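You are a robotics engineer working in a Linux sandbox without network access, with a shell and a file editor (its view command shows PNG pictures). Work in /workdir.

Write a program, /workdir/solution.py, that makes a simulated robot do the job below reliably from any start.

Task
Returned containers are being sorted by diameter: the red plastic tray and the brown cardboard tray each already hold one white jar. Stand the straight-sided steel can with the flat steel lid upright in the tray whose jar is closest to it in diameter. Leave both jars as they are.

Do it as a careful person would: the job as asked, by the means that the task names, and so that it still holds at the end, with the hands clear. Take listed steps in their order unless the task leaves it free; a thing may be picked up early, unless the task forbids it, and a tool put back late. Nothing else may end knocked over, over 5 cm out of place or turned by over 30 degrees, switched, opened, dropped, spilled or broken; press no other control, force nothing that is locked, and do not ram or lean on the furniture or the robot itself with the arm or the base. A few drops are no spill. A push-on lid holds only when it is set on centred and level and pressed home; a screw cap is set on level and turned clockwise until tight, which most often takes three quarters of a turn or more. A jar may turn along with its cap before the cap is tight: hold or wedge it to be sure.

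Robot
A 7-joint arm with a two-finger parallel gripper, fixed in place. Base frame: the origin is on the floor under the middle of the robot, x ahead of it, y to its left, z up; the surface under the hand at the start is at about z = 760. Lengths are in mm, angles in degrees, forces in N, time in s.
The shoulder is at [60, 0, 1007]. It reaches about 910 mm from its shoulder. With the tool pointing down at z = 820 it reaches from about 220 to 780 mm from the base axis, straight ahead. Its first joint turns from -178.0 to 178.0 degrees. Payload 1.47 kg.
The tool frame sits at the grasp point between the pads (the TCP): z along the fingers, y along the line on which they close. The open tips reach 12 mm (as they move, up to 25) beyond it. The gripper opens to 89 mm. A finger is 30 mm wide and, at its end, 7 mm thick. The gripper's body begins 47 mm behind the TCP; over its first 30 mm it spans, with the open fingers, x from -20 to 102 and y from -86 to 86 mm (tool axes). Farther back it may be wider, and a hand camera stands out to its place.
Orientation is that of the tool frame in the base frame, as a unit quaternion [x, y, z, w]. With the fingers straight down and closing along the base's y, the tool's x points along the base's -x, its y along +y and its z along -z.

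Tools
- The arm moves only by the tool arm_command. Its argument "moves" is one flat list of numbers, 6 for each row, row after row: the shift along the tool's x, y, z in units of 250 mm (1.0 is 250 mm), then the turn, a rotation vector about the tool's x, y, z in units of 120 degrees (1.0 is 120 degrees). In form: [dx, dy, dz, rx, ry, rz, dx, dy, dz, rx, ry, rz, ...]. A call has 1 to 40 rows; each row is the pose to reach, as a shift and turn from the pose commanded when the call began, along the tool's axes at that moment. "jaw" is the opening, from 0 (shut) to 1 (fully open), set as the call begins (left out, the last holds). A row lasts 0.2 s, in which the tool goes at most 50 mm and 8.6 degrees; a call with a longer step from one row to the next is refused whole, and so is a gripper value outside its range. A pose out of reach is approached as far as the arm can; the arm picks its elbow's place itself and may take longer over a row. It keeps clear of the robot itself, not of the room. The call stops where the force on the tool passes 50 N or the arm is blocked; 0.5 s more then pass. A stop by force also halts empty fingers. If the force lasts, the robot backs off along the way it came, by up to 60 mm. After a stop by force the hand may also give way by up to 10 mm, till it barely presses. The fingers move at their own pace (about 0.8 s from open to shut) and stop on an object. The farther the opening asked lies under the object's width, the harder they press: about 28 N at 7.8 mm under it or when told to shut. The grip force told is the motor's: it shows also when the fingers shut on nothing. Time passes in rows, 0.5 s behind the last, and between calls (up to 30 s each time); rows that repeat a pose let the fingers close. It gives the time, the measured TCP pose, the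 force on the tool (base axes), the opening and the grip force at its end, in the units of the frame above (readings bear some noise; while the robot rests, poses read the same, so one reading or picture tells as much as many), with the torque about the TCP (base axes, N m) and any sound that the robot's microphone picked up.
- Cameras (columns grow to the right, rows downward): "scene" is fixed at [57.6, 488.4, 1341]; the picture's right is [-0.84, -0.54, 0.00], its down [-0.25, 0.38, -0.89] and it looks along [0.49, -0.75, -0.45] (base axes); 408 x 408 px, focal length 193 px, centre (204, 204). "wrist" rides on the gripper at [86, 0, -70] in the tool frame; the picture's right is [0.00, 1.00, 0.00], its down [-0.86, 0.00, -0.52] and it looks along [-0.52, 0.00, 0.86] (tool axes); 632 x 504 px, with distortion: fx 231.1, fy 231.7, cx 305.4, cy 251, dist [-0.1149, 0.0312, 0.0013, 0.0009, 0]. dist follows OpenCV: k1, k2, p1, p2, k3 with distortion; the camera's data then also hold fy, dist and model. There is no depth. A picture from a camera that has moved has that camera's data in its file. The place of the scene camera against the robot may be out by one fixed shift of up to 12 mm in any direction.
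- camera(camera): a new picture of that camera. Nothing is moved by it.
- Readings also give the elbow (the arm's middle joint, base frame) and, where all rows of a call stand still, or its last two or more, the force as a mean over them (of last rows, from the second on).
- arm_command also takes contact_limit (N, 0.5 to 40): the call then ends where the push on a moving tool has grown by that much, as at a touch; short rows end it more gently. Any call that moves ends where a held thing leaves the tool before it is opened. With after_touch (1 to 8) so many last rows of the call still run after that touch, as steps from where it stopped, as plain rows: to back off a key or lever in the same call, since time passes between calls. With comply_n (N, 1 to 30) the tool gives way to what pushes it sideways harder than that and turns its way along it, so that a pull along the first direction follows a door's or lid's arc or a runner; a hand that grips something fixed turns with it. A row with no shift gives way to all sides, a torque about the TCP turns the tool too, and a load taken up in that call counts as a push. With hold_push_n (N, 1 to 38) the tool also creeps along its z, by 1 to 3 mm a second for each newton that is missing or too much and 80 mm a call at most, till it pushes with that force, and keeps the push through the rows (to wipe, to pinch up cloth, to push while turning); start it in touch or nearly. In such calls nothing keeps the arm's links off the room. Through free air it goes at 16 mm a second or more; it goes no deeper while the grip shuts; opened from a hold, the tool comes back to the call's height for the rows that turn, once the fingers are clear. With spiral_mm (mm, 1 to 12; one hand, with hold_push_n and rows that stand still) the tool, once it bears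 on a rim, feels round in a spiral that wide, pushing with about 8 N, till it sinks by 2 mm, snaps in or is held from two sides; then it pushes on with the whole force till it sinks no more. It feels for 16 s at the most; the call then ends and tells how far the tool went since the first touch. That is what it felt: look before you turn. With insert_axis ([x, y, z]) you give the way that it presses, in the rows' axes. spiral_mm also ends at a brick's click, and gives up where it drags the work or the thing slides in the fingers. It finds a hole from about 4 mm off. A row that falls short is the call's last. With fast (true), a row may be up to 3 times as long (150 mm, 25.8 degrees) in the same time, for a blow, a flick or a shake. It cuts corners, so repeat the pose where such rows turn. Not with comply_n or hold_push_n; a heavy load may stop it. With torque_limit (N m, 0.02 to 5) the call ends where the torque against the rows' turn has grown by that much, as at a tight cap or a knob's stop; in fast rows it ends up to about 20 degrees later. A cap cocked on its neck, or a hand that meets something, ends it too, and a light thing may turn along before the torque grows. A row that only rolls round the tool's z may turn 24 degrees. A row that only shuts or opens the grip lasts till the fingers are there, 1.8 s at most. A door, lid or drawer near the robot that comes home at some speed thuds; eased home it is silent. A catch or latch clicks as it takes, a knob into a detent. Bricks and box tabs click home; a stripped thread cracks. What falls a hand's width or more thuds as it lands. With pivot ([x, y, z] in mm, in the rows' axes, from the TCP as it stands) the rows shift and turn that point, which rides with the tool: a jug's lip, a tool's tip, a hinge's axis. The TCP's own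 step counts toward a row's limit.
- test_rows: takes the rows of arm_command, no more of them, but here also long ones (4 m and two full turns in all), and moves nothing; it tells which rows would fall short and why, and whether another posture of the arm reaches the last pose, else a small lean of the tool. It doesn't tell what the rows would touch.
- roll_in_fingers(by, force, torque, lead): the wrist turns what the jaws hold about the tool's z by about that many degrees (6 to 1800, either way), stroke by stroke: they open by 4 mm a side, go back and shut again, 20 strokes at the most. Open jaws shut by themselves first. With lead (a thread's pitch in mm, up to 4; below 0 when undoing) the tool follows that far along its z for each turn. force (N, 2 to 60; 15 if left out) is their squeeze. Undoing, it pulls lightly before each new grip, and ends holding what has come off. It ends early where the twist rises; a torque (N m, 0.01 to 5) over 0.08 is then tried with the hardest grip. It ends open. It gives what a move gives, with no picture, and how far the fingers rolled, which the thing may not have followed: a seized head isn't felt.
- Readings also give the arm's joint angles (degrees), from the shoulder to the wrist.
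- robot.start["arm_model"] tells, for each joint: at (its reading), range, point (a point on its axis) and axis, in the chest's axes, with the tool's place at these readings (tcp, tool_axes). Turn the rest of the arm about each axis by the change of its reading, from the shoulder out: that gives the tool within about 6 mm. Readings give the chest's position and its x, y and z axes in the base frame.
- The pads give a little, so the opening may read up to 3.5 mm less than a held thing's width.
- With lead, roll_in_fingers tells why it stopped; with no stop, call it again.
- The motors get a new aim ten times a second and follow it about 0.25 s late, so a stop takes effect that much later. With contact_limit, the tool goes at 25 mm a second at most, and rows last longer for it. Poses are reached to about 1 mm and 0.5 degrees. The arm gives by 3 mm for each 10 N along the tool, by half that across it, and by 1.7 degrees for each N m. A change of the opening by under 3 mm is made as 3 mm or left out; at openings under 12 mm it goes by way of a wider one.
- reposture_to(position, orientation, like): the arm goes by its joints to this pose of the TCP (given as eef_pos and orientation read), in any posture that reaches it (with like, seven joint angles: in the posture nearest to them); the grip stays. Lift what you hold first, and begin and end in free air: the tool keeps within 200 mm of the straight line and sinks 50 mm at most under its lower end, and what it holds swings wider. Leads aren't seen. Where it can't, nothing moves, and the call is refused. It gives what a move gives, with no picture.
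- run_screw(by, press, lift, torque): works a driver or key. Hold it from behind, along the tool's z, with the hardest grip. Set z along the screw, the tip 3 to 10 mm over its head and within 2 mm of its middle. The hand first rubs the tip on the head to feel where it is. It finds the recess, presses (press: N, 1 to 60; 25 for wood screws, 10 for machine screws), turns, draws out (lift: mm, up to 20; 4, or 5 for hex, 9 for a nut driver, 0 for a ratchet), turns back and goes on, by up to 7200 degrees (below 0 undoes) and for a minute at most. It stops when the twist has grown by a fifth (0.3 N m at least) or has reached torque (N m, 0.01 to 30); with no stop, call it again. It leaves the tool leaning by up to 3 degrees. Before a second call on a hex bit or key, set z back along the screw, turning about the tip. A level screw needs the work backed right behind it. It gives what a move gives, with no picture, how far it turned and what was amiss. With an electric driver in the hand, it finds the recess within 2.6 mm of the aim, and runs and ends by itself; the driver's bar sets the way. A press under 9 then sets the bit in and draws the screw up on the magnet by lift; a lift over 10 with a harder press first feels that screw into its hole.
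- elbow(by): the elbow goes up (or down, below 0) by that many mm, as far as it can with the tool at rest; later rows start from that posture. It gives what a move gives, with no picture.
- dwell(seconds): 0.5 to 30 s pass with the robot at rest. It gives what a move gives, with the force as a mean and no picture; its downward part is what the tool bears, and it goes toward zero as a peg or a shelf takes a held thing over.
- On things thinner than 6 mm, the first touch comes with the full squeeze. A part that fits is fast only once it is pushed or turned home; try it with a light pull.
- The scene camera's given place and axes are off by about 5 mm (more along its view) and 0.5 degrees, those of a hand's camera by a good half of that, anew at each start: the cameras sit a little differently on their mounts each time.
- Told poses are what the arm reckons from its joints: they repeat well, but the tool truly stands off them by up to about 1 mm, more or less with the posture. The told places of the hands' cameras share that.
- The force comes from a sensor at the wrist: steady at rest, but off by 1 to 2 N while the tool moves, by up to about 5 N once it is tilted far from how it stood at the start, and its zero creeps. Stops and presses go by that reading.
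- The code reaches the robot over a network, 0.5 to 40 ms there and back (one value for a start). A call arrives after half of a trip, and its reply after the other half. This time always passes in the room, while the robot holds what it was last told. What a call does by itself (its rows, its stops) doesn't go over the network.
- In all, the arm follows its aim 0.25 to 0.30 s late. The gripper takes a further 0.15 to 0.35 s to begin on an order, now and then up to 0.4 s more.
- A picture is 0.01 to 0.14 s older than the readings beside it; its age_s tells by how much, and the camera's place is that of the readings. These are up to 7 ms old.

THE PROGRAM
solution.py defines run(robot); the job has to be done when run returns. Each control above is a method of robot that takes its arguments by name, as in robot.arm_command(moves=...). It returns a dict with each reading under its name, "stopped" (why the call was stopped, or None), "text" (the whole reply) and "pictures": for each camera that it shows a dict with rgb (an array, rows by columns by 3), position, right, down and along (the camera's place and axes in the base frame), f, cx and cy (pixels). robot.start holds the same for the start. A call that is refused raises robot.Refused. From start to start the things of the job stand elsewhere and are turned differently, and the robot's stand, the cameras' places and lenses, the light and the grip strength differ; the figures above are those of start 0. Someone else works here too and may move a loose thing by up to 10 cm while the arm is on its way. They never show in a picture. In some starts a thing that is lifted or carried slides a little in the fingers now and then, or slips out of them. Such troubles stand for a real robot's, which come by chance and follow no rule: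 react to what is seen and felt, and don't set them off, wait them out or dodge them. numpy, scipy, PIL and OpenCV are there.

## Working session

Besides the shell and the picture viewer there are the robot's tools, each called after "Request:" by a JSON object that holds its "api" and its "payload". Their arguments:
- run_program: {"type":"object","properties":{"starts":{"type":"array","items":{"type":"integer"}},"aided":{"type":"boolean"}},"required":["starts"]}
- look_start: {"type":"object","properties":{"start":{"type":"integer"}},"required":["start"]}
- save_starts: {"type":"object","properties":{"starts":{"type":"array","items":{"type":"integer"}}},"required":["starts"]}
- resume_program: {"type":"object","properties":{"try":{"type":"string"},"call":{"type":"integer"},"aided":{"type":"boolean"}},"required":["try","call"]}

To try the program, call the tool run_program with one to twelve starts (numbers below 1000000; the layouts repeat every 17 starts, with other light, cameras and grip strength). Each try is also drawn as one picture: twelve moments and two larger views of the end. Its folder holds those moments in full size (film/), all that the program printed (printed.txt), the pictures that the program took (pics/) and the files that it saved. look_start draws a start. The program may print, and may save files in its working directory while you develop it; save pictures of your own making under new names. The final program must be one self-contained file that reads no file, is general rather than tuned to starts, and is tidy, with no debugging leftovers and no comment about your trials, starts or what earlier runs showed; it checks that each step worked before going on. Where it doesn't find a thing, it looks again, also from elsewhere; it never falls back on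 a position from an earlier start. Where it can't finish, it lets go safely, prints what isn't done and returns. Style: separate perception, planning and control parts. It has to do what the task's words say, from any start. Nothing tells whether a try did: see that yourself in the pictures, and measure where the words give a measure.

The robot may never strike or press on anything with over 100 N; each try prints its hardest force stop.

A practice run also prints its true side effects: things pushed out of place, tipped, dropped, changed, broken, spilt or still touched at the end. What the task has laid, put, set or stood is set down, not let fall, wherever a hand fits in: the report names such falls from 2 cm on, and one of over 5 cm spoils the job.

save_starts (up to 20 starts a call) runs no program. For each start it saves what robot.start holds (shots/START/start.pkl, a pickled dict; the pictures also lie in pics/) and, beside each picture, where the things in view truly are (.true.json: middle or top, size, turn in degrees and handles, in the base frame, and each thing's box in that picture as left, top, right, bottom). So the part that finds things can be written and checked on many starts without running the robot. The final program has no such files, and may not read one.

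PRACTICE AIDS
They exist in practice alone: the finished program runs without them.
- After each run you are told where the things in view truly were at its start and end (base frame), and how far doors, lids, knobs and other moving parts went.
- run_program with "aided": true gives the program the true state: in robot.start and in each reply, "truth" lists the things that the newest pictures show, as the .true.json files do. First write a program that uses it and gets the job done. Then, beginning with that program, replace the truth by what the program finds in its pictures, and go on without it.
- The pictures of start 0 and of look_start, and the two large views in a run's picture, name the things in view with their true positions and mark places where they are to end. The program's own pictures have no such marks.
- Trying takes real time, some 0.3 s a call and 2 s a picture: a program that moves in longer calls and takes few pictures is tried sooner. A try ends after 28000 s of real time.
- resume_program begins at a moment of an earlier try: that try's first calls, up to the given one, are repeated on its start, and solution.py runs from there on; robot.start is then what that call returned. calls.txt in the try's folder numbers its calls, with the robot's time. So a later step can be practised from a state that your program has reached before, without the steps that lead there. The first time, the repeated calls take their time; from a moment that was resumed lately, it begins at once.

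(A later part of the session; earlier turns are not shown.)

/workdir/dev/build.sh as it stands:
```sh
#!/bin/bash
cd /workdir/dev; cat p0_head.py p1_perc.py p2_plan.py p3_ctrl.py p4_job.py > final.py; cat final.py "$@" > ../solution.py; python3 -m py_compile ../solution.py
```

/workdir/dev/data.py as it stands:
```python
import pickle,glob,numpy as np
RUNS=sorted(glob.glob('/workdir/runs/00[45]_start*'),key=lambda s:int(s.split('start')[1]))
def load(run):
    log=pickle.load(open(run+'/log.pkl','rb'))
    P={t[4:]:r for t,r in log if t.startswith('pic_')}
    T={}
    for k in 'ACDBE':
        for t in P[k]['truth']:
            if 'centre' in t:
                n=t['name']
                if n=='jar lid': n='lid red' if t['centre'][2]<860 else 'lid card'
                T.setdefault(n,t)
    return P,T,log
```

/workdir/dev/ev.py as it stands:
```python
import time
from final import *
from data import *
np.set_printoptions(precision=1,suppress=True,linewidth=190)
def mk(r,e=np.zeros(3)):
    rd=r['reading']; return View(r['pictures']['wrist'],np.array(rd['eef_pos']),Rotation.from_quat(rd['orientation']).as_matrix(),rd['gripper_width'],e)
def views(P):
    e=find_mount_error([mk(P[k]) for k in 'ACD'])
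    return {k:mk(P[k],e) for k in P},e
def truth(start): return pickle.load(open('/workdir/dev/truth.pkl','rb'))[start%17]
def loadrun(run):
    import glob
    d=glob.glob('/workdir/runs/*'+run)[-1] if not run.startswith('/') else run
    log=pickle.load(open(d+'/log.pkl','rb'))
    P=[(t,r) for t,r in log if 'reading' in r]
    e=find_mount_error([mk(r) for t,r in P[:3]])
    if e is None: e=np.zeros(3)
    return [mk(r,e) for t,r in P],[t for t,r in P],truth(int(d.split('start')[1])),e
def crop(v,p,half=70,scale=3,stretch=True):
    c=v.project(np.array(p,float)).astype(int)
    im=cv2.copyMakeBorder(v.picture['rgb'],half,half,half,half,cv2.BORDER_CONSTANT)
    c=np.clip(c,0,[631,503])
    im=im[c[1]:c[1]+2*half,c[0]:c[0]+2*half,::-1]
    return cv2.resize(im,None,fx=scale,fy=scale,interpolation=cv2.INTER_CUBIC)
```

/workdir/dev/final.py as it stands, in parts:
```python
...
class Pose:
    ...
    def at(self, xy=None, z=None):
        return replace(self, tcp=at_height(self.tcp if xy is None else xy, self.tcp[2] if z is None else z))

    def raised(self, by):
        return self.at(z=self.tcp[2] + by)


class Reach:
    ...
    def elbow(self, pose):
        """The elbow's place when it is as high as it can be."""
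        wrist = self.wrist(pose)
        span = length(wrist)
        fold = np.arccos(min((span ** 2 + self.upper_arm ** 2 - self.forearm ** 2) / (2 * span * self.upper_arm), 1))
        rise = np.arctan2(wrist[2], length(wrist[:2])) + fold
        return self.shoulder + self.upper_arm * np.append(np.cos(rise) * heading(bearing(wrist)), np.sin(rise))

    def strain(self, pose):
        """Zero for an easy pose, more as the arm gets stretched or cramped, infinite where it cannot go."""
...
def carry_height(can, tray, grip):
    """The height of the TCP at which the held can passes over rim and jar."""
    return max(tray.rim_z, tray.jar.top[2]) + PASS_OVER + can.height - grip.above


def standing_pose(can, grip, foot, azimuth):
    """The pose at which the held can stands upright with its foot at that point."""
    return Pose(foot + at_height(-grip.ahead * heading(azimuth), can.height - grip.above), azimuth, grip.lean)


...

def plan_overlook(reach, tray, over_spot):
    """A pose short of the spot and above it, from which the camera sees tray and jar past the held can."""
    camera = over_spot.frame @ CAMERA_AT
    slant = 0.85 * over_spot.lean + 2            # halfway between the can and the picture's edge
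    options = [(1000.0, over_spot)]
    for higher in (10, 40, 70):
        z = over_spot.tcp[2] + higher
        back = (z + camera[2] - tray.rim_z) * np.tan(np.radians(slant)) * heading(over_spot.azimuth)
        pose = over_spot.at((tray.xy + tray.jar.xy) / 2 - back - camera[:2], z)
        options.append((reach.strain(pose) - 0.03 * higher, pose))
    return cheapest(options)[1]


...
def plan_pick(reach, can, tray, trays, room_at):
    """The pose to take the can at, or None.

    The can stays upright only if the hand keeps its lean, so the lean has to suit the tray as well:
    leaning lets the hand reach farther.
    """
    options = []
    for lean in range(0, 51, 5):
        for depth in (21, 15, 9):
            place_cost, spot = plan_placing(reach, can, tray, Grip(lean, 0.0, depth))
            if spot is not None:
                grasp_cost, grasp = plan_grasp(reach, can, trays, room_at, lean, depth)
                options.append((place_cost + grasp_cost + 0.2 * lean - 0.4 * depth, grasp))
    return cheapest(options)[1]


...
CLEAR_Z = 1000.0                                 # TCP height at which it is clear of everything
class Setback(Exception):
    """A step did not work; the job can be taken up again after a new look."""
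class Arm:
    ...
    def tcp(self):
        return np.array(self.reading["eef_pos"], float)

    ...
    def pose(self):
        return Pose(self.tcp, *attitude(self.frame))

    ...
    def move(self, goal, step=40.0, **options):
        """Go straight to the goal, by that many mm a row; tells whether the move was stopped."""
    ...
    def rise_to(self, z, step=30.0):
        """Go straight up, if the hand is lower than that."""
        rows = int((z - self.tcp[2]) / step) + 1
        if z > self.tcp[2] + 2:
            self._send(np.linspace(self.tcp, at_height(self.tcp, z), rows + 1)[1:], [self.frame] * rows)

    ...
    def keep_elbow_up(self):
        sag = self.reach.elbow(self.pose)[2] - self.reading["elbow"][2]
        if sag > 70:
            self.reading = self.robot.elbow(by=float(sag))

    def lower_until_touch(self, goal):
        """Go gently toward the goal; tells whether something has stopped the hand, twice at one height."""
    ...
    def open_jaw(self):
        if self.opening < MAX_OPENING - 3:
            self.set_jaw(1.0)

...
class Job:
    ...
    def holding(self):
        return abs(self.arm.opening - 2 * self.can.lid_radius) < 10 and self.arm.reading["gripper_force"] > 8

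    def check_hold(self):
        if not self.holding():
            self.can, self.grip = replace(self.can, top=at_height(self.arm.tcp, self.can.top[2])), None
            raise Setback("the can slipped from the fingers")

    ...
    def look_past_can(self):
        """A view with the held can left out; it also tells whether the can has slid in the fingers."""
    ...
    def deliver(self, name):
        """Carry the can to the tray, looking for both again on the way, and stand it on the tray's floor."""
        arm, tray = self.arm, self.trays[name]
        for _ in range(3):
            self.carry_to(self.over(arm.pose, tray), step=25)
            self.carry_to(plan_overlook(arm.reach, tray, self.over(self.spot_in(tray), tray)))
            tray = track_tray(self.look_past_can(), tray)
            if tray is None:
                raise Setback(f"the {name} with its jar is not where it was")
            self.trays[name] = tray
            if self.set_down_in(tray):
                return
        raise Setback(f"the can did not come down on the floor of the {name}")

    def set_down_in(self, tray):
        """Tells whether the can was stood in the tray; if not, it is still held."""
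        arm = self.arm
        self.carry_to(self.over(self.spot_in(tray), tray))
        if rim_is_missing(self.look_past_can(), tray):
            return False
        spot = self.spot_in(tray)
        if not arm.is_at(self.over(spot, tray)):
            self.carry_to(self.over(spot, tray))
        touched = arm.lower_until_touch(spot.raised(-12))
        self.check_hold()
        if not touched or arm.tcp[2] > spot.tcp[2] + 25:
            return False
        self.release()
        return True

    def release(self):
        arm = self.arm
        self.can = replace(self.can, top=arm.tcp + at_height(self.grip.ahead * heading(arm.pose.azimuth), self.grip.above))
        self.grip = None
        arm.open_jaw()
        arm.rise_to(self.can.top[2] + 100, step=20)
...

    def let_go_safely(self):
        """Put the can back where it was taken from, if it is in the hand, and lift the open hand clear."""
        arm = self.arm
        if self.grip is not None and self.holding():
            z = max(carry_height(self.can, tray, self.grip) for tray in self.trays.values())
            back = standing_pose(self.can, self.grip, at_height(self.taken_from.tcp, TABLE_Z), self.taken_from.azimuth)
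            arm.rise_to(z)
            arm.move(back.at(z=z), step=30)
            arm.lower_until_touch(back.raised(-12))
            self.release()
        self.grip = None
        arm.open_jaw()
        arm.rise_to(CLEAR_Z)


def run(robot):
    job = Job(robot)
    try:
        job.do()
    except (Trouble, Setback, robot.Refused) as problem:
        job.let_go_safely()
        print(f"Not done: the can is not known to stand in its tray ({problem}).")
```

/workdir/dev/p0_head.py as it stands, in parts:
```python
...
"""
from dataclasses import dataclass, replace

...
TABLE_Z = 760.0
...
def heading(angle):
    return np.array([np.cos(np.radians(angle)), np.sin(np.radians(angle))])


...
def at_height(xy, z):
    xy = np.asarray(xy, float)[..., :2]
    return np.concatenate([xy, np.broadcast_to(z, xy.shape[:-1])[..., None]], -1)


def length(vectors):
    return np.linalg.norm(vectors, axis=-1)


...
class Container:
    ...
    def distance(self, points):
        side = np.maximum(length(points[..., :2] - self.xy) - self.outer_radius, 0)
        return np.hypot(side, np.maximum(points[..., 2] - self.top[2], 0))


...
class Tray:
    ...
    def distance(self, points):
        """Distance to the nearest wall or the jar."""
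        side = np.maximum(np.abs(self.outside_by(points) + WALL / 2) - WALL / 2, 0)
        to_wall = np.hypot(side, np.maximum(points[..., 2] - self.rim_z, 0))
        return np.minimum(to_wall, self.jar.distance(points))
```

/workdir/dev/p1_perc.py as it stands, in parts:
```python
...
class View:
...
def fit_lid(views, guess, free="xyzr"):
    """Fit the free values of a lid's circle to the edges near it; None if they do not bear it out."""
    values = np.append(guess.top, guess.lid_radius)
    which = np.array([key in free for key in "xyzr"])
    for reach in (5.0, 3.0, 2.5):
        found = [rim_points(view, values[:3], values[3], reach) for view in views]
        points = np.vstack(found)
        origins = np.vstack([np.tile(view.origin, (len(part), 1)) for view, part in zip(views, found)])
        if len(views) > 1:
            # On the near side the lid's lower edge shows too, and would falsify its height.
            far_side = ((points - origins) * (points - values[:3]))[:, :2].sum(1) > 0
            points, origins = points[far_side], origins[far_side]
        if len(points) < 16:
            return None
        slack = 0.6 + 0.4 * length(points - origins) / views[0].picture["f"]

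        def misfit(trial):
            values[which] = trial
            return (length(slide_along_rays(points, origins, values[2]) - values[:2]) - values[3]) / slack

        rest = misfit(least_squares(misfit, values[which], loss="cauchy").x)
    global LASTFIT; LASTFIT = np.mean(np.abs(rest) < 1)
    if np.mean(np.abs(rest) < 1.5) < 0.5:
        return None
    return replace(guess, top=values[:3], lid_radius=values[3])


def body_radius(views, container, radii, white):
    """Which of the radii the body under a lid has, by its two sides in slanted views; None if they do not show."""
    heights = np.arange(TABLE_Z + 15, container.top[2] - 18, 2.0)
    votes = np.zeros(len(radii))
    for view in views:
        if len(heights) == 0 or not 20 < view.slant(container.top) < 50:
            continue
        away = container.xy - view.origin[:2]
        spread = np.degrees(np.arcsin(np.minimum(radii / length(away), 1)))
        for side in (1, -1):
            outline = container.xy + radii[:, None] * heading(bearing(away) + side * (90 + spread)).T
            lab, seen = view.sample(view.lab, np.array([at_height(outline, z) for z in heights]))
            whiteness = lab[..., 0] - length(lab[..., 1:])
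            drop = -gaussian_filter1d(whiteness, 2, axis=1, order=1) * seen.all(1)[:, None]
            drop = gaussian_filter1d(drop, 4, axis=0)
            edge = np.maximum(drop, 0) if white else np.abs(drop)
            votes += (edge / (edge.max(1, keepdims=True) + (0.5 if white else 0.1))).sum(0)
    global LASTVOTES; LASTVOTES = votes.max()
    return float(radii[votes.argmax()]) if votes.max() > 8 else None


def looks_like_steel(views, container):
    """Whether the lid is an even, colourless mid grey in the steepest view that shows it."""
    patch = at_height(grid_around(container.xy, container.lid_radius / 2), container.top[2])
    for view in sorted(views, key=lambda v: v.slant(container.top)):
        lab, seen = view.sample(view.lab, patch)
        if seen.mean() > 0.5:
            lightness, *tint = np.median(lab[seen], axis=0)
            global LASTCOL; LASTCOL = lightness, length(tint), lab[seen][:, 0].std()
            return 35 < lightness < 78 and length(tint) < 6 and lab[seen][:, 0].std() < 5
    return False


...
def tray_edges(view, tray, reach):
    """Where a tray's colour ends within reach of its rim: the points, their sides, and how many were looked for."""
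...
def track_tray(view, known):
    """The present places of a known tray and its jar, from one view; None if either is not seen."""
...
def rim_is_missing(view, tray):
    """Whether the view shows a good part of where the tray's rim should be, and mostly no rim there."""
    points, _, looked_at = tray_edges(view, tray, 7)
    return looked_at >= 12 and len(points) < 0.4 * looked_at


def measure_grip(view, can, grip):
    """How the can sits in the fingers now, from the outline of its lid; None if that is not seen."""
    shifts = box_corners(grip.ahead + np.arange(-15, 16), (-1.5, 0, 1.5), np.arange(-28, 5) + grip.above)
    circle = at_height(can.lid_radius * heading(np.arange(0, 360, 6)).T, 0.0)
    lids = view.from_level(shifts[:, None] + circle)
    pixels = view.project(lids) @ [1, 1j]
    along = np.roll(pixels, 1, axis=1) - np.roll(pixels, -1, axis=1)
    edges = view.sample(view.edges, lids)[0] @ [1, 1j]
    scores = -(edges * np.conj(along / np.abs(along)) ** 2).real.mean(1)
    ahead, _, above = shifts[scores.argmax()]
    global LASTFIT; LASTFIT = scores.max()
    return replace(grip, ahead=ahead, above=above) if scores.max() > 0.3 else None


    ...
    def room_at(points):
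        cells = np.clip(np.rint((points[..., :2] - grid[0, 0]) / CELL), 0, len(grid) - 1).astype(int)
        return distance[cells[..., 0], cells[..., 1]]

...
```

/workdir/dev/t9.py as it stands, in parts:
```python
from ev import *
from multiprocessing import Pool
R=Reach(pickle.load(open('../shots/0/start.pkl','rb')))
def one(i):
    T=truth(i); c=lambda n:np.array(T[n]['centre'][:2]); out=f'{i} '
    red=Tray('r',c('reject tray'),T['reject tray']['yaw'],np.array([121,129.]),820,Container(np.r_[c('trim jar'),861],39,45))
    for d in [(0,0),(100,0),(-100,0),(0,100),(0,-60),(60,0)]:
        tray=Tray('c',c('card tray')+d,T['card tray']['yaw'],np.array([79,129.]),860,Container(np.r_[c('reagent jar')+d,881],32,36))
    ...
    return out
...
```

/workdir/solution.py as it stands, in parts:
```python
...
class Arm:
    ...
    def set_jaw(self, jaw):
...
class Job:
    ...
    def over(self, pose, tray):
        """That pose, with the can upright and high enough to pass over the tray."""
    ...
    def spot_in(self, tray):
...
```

View /workdir/tmp/sheet.png

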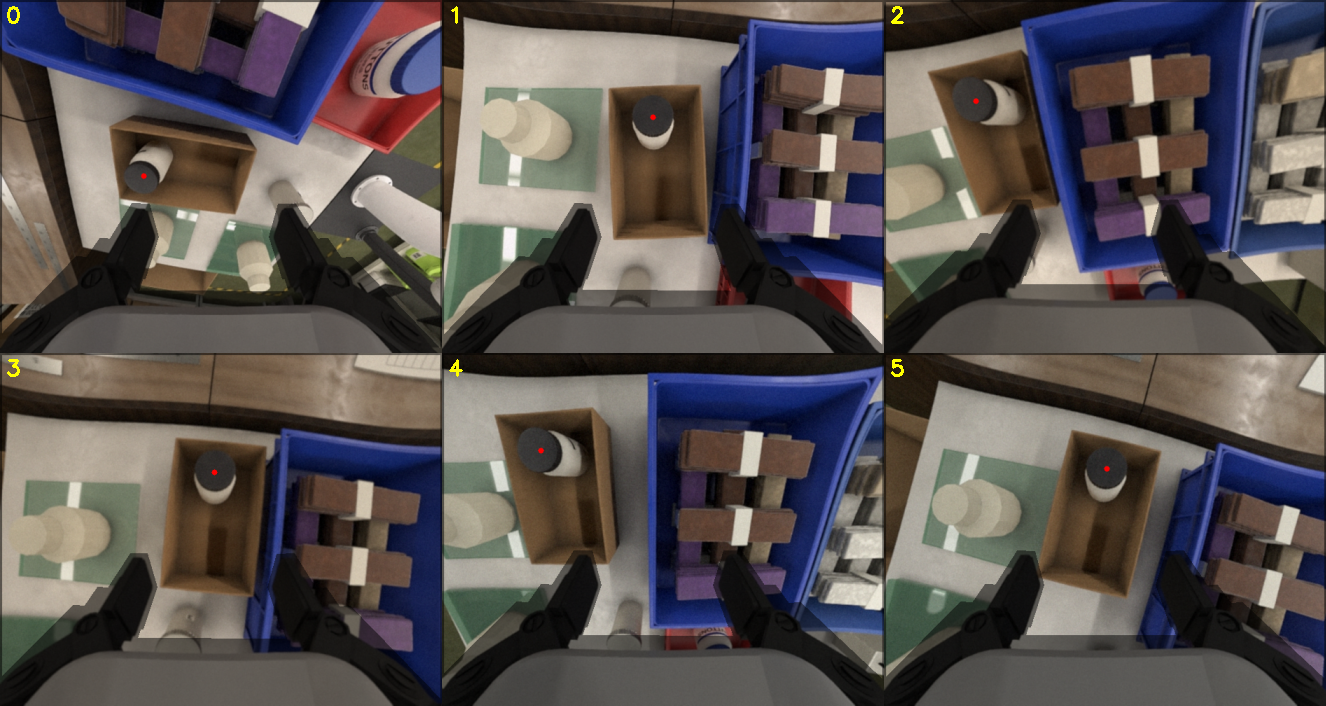

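```bash
cd /workdir/dev; mkdir -p bak1; cp p*.py bak1/; python3 - <<'EOF'
import re
def sub(fn,a,b):
    s=open(fn).read(); assert s.count(a)==1,(fn,a,s.count(a)); open(fn,'w').write(s.replace(a,b))

# debug globals out
for pat in ("    global LASTFIT; LASTFIT = np.mean(np.abs(rest) < 1)\n","    global LASTVOTES; LASTVOTES = votes.max()\n",
            "            global LASTCOL; LASTCOL = lightness, length(tint), lab[seen][:, 0].std()\n","    global LASTFIT; LASTFIT = scores.max()\n"):
    sub('p1_perc.py',pat,'')
sub('p1_perc.py',"tray_edges(view, tray, 7)","tray_edges(view, tray, 13)")

sub('p0_head.py','''        return np.minimum(to_wall, self.jar.distance(points))
''','''        return np.minimum(to_wall, self.jar.distance(points))

    def differs_from(self, other):
        """Whether tray or jar stand elsewhere, by more than one slanted view may be out."""
        swing = np.radians(abs(self.yaw - other.yaw)) * self.half.max()
        return max(length(self.xy - other.xy), swing, length(self.jar.xy - other.jar.xy)) > 12
''')

sub('p2_plan.py','''def plan_overlook(''','''def plan_putting_back(reach, can, grip, taken_from, room_at):
    """Poses at which the held can stands on the table: where it was taken from, then free spots round there."""
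    ring = taken_from.tcp[:2] + 100 * heading(np.arange(0, 360, 30)).T
    feet = [taken_from.tcp[:2]] + [xy for xy in sorted(ring, key=room_at, reverse=True)
                                   if room_at(xy) > can.outer_radius + 20]
    poses = [standing_pose(can, grip, at_height(xy, TABLE_Z), taken_from.azimuth) for xy in feet]
    return poses[:1] + [pose for pose in poses[1:] if reach.strain(pose) < np.inf]


def plan_overlook(''')

sub('p3_ctrl.py','''        if sag > 70:
            self.reading = self.robot.elbow(by=float(sag))
''','''        if sag > 70:
            with suppress(self.robot.Refused):
                self.reading = self.robot.elbow(by=float(sag))
''')
sub('p0_head.py',"from dataclasses import","from contextlib import suppress\nfrom dataclasses import")

sub('p4_job.py','''            tray = track_tray(self.look_past_can(), tray)
            if tray is None:
                raise Setback(f"the {name} with its jar is not where it was")
            self.trays[name] = tray
''','''            seen = track_tray(self.look_past_can(), tray)
            if seen is None:
                raise Setback(f"the {name} with its jar is not where it was")
            if seen.differs_from(tray):
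                print(f"The {name} or its jar stands elsewhere now; allowing for it.")
                self.trays[name] = tray = seen
''')
sub('p4_job.py','''        touched = arm.lower_until_touch(spot.raised(-12))
        self.check_hold()
        if not touched or arm.tcp[2] > spot.tcp[2] + 25:
            return False
        self.release()
        return True

    def release(self):
        arm = self.arm
        self.can = replace(self.can, top=arm.tcp + at_height(self.grip.ahead * heading(arm.pose.azimuth), self.grip.above))
        self.grip = None
''','''        landed = self.land_at(spot)
        self.check_hold()
        if landed:
            self.release()
        return landed

    def land_at(self, spot):
        """Lower the can; tells whether it has come to stand at about the height of that pose."""
        return self.arm.lower_until_touch(spot.raised(-12)) and self.arm.tcp[2] < spot.tcp[2] + 25

    def release(self):
        arm, grip = self.arm, self.grip
        self.can = replace(self.can, top=arm.tcp + at_height(grip.ahead * heading(arm.pose.azimuth), grip.above))
        self.grip = None
''')
s=open('p4_job.py').read()
a=s.index('    def let_go_safely'); b=s.index('def run(robot)')
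s=s[:a]+'''    def put_back(self):
        """Stand the held can on the table, where it was taken from or near there."""
        arm = self.arm
        z = max(carry_height(self.can, tray, self.grip) for tray in self.trays.values())
        for spot in plan_putting_back(arm.reach, self.can, self.grip, self.taken_from, self.room_at)[:4]:
            arm.rise_to(z)
            arm.move(spot.at(z=z), step=30)
            if not self.holding() or self.land_at(spot):
                break
        self.release()

    def let_go_safely(self):
        """Put the can back if it is in the hand, and lift the open hand clear."""
        if self.grip is not None and self.holding():
            self.put_back()
        self.grip = None
        self.arm.open_jaw()
        self.arm.rise_to(CLEAR_Z)


'''+s[b:]
open('p4_job.py','w').write(s)
for f in ('p1_perc.py','p2_plan.py','p3_ctrl.py'):
    s=open(f).read().rstrip('\n')+'\n\n\n'; open(f,'w').write(s)
s=open('p0_head.py').read().rstrip('\n')+'\n\n\n'; open('p0_head.py','w').write(s)
s=open('p4_job.py').read().rstrip('\n')+'\n'; open('p4_job.py','w').write(s)
EOF
./build.sh devlog.py; grep -n -B3 -A1 '^# ---' final.py; sed -i 's/range(0, 51, 5)/range(0, 71, 5)/' p2_plan.py; ./build.sh devlog.py; time OMP_NUM_THREADS=1 python3 t9.py
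```

```text
26-    """The job cannot be carried on; the message says what is missing."""
27-
28-
29:# ------------------------------------------------------------------ geometry
30-
--
124-        return max(length(self.xy - other.xy), swing, length(self.jar.xy - other.jar.xy)) > 12
125-
126-
127:# ---------------------------------------------------------------- perception
128-
--
576-    return room_at
577-
578-
579:# ------------------------------------------------------------------ planning
580-
--
788-    return cheapest(options)[1]
789-
790-
791:# ------------------------------------------------------------------- control
792-
--
920-        return [middle, right, left]
921-
922-
923:# ----------------------------------------------------------------------- job
924-
0  T(0, 0):0 T(100, 0):20 T(-100, 0):0 T(0, 100):5 T(0, -60):0 T(60, 0):10 C(235, 0):(15, -110) C(235, 100):(0, 30) C(240, 200):(0, 48) C(250, -60):(10, -108) C(260, 30):(0, 9)
1  T(0, 0):5 T(100, 0):30 T(-100, 0):0 T(0, 100):10 T(0, -60):5 T(60, 0):20 C(235, 0):(15, -110) C(235, 100):(15, -90) C(240, 200):(5, 48) C(250, -60):(15, -128) C(260, 30):(15, -111)
3  T(0, 0):35 T(100, 0):None T(-100, 0):15 T(0, 100):45 T(0, -60):40 T(60, 0):None C(235, 0):None C(235, 100):(35, -60) C(240, 200):(35, -52) C(250, -60):(35, -108) C(260, 30):(35, -81)
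9  T(0, 0):5 T(100, 0):30 T(-100, 0):0 T(0, 100):10 T(0, -60):5 T(60, 0):20 C(235, 0):(15, -110) C(235, 100):(15, -90) C(240, 200):(5, 48) C(250, -60):(10, -108) C(260, 30):(15, -111)
10  T(0, 0):5 T(100, 0):25 T(-100, 0):0 T(0, 100):10 T(0, -60):5 T(60, 0):15 C(235, 0):(15, -110) C(235, 100):(15, -90) C(240, 200):(5, 48) C(250, -60):(15, -128) C(260, 30):(15, -111)
12  T(0, 0):40 T(100, 0):None T(-100, 0):20 T(0, 100):None T(0, -60):40 T(60, 0):None C(235, 0):None C(235, 100):(40, -50) C(240, 200):(40, 138) C(250, -60):(40, -98) C(260, 30):(40, -71)
13  T(0, 0):20 T(100, 0):40 T(-100, 0):0 T(0, 100):25 T(0, -60):20 T(60, 0):35 C(235, 0):(20, -100) C(235, 100):(20, -80) C(240, 200):(20, 138) C(250, -60):(20, -128) C(260, 30):(20, -101)
real	0m45.429s
user	1m21.074s
sys	0m0.077s
```

```bash
cd /workdir/dev; sed -i 's/range(0, 71, 5)/range(0, 51, 5)/' p2_plan.py; python3 - <<'EOF'
from ev import *
tab={i:tuple(truth(i)['spare wash pot']['centre'][:2]) for i in range(17)}
for i in range(17):
    T=truth(i); print(i,tab[i],T['card tray']['centre'][:2],T['card tray']['yaw'],T['reagent jar']['centre'][:2],T['reject tray']['centre'][:2])
tabp={i:pickle.load(open(f'../shots/{i}/start.pkl','rb'))['eef_pos'] for i in range(17)}
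print(tabp)
EOF
ls /workdir/runs/009_start1013; cat /workdir/runs/009_start1013/printed.txt
```

```text
0 (490.0, 174.0) [746.0, 102.0] 86.0 [816.0, 103.0] [340.0, -200.0]
1 (430.0, 49.0) [800.0, 15.0] 90.0 [870.0, 20.0] [390.0, -250.0]
2 (378.0, 152.0) [750.0, 65.0] 90.0 [820.0, 70.0] [340.0, -200.0]
3 (329.0, 116.0) [837.0, 108.0] -104.0 [768.0, 120.0] [390.0, -200.0]
4 (442.0, 156.0) [638.0, 105.0] 83.0 [708.0, 102.0] [340.0, -200.0]
5 (311.0, 127.0) [715.0, 106.0] 98.0 [784.0, 121.0] [340.0, -200.0]
6 (543.0, 71.0) [783.0, 130.0] 87.0 [853.0, 132.0] [390.0, -200.0]
7 (511.0, 103.0) [750.0, 65.0] 90.0 [820.0, 70.0] [340.0, -200.0]
8 (411.0, 79.0) [738.0, 179.0] 92.0 [808.0, 186.0] [340.0, -150.0]
9 (280.0, 170.0) [705.0, 108.0] -107.0 [636.0, 124.0] [390.0, -200.0]
10 (324.0, -69.0) [784.0, 74.0] 99.0 [852.0, 90.0] [340.0, -250.0]
11 (308.0, 65.0) [775.0, 81.0] 93.0 [845.0, 90.0] [340.0, -200.0]
12 (297.0, 162.0) [850.0, 163.0] -86.0 [781.0, 153.0] [340.0, -150.0]
13 (302.0, 73.0) [779.0, 76.0] -89.0 [709.0, 70.0] [340.0, -250.0]
14 (270.0, -46.0) [750.0, 15.0] 90.0 [820.0, 20.0] [340.0, -250.0]
15 (375.0, 75.0) [649.0, 51.0] 98.0 [718.0, 65.0] [340.0, -250.0]
16 (508.0, 53.0) [750.0, 15.0] 90.0 [820.0, 20.0] [340.0, -250.0]
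{0: [460.5, -47.5, 1027.1], 1: [363.8, 147.6, 1057.9], 2: [274.5, 255.9, 988.4], 3: [529.7, -34.5, 1020.5], 4: [426.0, 62.8, 1080.2], 5: [438.9, 305.2, 986.2], 6: [476.6, -174.2, 1050.8], 7: [450.6, -132.4, 999.4], 8: [334.7, 148.1, 1017.9], 9: [239.8, 338.3, 992.4], 10: [393.8, 346.9, 1027.1], 11: [394.8, -9.3, 1090.0], 12: [212.1, 359.0, 997.1], 13: [375.6, 110.0, 1080.2], 14: [456.2, -80.0, 1029.7], 15: [461.3, -41.1, 994.2], 16: [367.2, 135.8, 1074.2]}
calls.txt
dev.txt
film
film.png
log.pkl
pics
printed.txt
solution.py
Done: the can (73 mm) stands in the cardboard tray; jars: 92 mm in the red tray, 73 mm in the cardboard tray.
```

```bash
cd /workdir/dev; cat > devhook.py <<'EOF'


STARTS = {0: [460.5, -47.5], 1: [363.8, 147.6], 2: [274.5, 255.9], 3: [529.7, -34.5], 4: [426.0, 62.8], 5: [438.9, 305.2], 6: [476.6, -174.2], 7: [450.6, -132.4], 8: [334.7, 148.1], 9: [239.8, 338.3], 10: [393.8, 346.9], 11: [394.8, -9.3], 12: [212.1, 359.0], 13: [375.6, 110.0], 14: [456.2, -80.0], 15: [461.3, -41.1], 16: [367.2, 135.8]}
_Job = Job
def _sh(c, d): return replace(c, top=c.top + at_height(np.array(d, float), 0.0))
class Job(_Job):
    def __init__(s, robot):
        super().__init__(robot)
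        k = min(STARTS, key=lambda i: length(np.array(STARTS[i]) - robot.start['eef_pos'][:2]))
        s.case, s.arg = CASES[k]; s.n = {}; print('CASE', s.case, s.arg)
    def once(s, case, nth=1):
        if s.case != case: return False
        s.n[case] = s.n.get(case, 0) + 1
        if s.n[case] == nth: print('INJECT', case); return True
    def pick(s, tray):
        if s.once('can_early'): s.can = _sh(s.can, s.arg)
        return super().pick(tray)
    def confirm_can(s):
        xy = super().confirm_can()
        if s.once('can_late', 2):
            a = s.arm.pose.azimuth
            s.can = _sh(s.can, s.arg[0] * heading(a) + s.arg[1] * heading(a + 90)); xy = s.can.xy
        return xy
    def shift_tray(s, t):
        d = np.array(s.arg[:2], float); R = Rotation.from_euler('z', s.arg[2], degrees=True).as_matrix()[:2, :2]
        return replace(t, xy=t.xy + d, yaw=t.yaw + s.arg[2], jar=_sh(t.jar, d + R @ (t.jar.xy - t.xy) - (t.jar.xy - t.xy)))
    def deliver(s, name):
        t = s.trays[name]
        if s.once('tray_early'): s.trays[name] = s.shift_tray(t)
        if s.once('jar'): s.trays[name] = replace(t, jar=_sh(t.jar, 100 * (t.xy - t.jar.xy) / length(t.xy - t.jar.xy)))
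        if s.once('drop_lift'):
            s.arm.move(s.arm.pose.raised(s.arg)); s.slip()
        if s.once('slide'):
            s.arm.move(s.arm.pose.raised(2)); s.arm.set_jaw(1.0); s.arm.move(s.arm.pose.raised(s.arg)); s.arm.set_jaw(0.0)
        return super().deliver(name)
    def slip(s):
        s.arm.set_jaw(1.0); s.arm.set_jaw(0.0)
    def carry_to(s, goal, step=30.0):
        if s.once('drop_carry', 2):
            a = s.arm.pose; mid = replace(goal, tcp=a.tcp + s.arg * (goal.tcp - a.tcp))
            s.arm.move(mid, step, jaw=1.0); s.arm.set_jaw(0.0)
        return super().carry_to(goal, step)
    def set_down_in(s, tray):
        if s.once('tray_late'): tray = s.shift_tray(tray); s.trays[tray.name] = tray
        if s.once('drop_tray'):
            super().carry_to(s.over(s.spot_in(tray), tray)); s.slip()
        return super().set_down_in(tray)
EOF
cat > cases1.py <<'EOF'
CASES = {0: ('can_early', (60, -70)), 1: ('can_late', (0, 25)), 2: ('can_late', (20, 0)), 4: ('tray_early', (-60, 60, 8)),
         5: ('tray_late', (0, 60, 0)), 6: ('jar', None), 7: ('slide', 14), 8: ('drop_lift', 40), 9: ('drop_lift', 140),
         10: ('drop_carry', 0.6), 11: ('drop_tray', None), 13: ('tray_early', (-30, -80, -10))}
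EOF
./build.sh devlog.py devhook.py cases1.py; tail -5 ../solution.py
```

```text
            super().carry_to(s.over(s.spot_in(tray), tray)); s.slip()
        return super().set_down_in(tray)
CASES = {0: ('can_early', (60, -70)), 1: ('can_late', (0, 25)), 2: ('can_late', (20, 0)), 4: ('tray_early', (-60, 60, 8)),
         5: ('tray_late', (0, 60, 0)), 6: ('jar', None), 7: ('slide', 14), 8: ('drop_lift', 40), 9: ('drop_lift', 140),
         10: ('drop_carry', 0.6), 11: ('drop_tray', None), 13: ('tray_early', (-30, -80, -10))}
```

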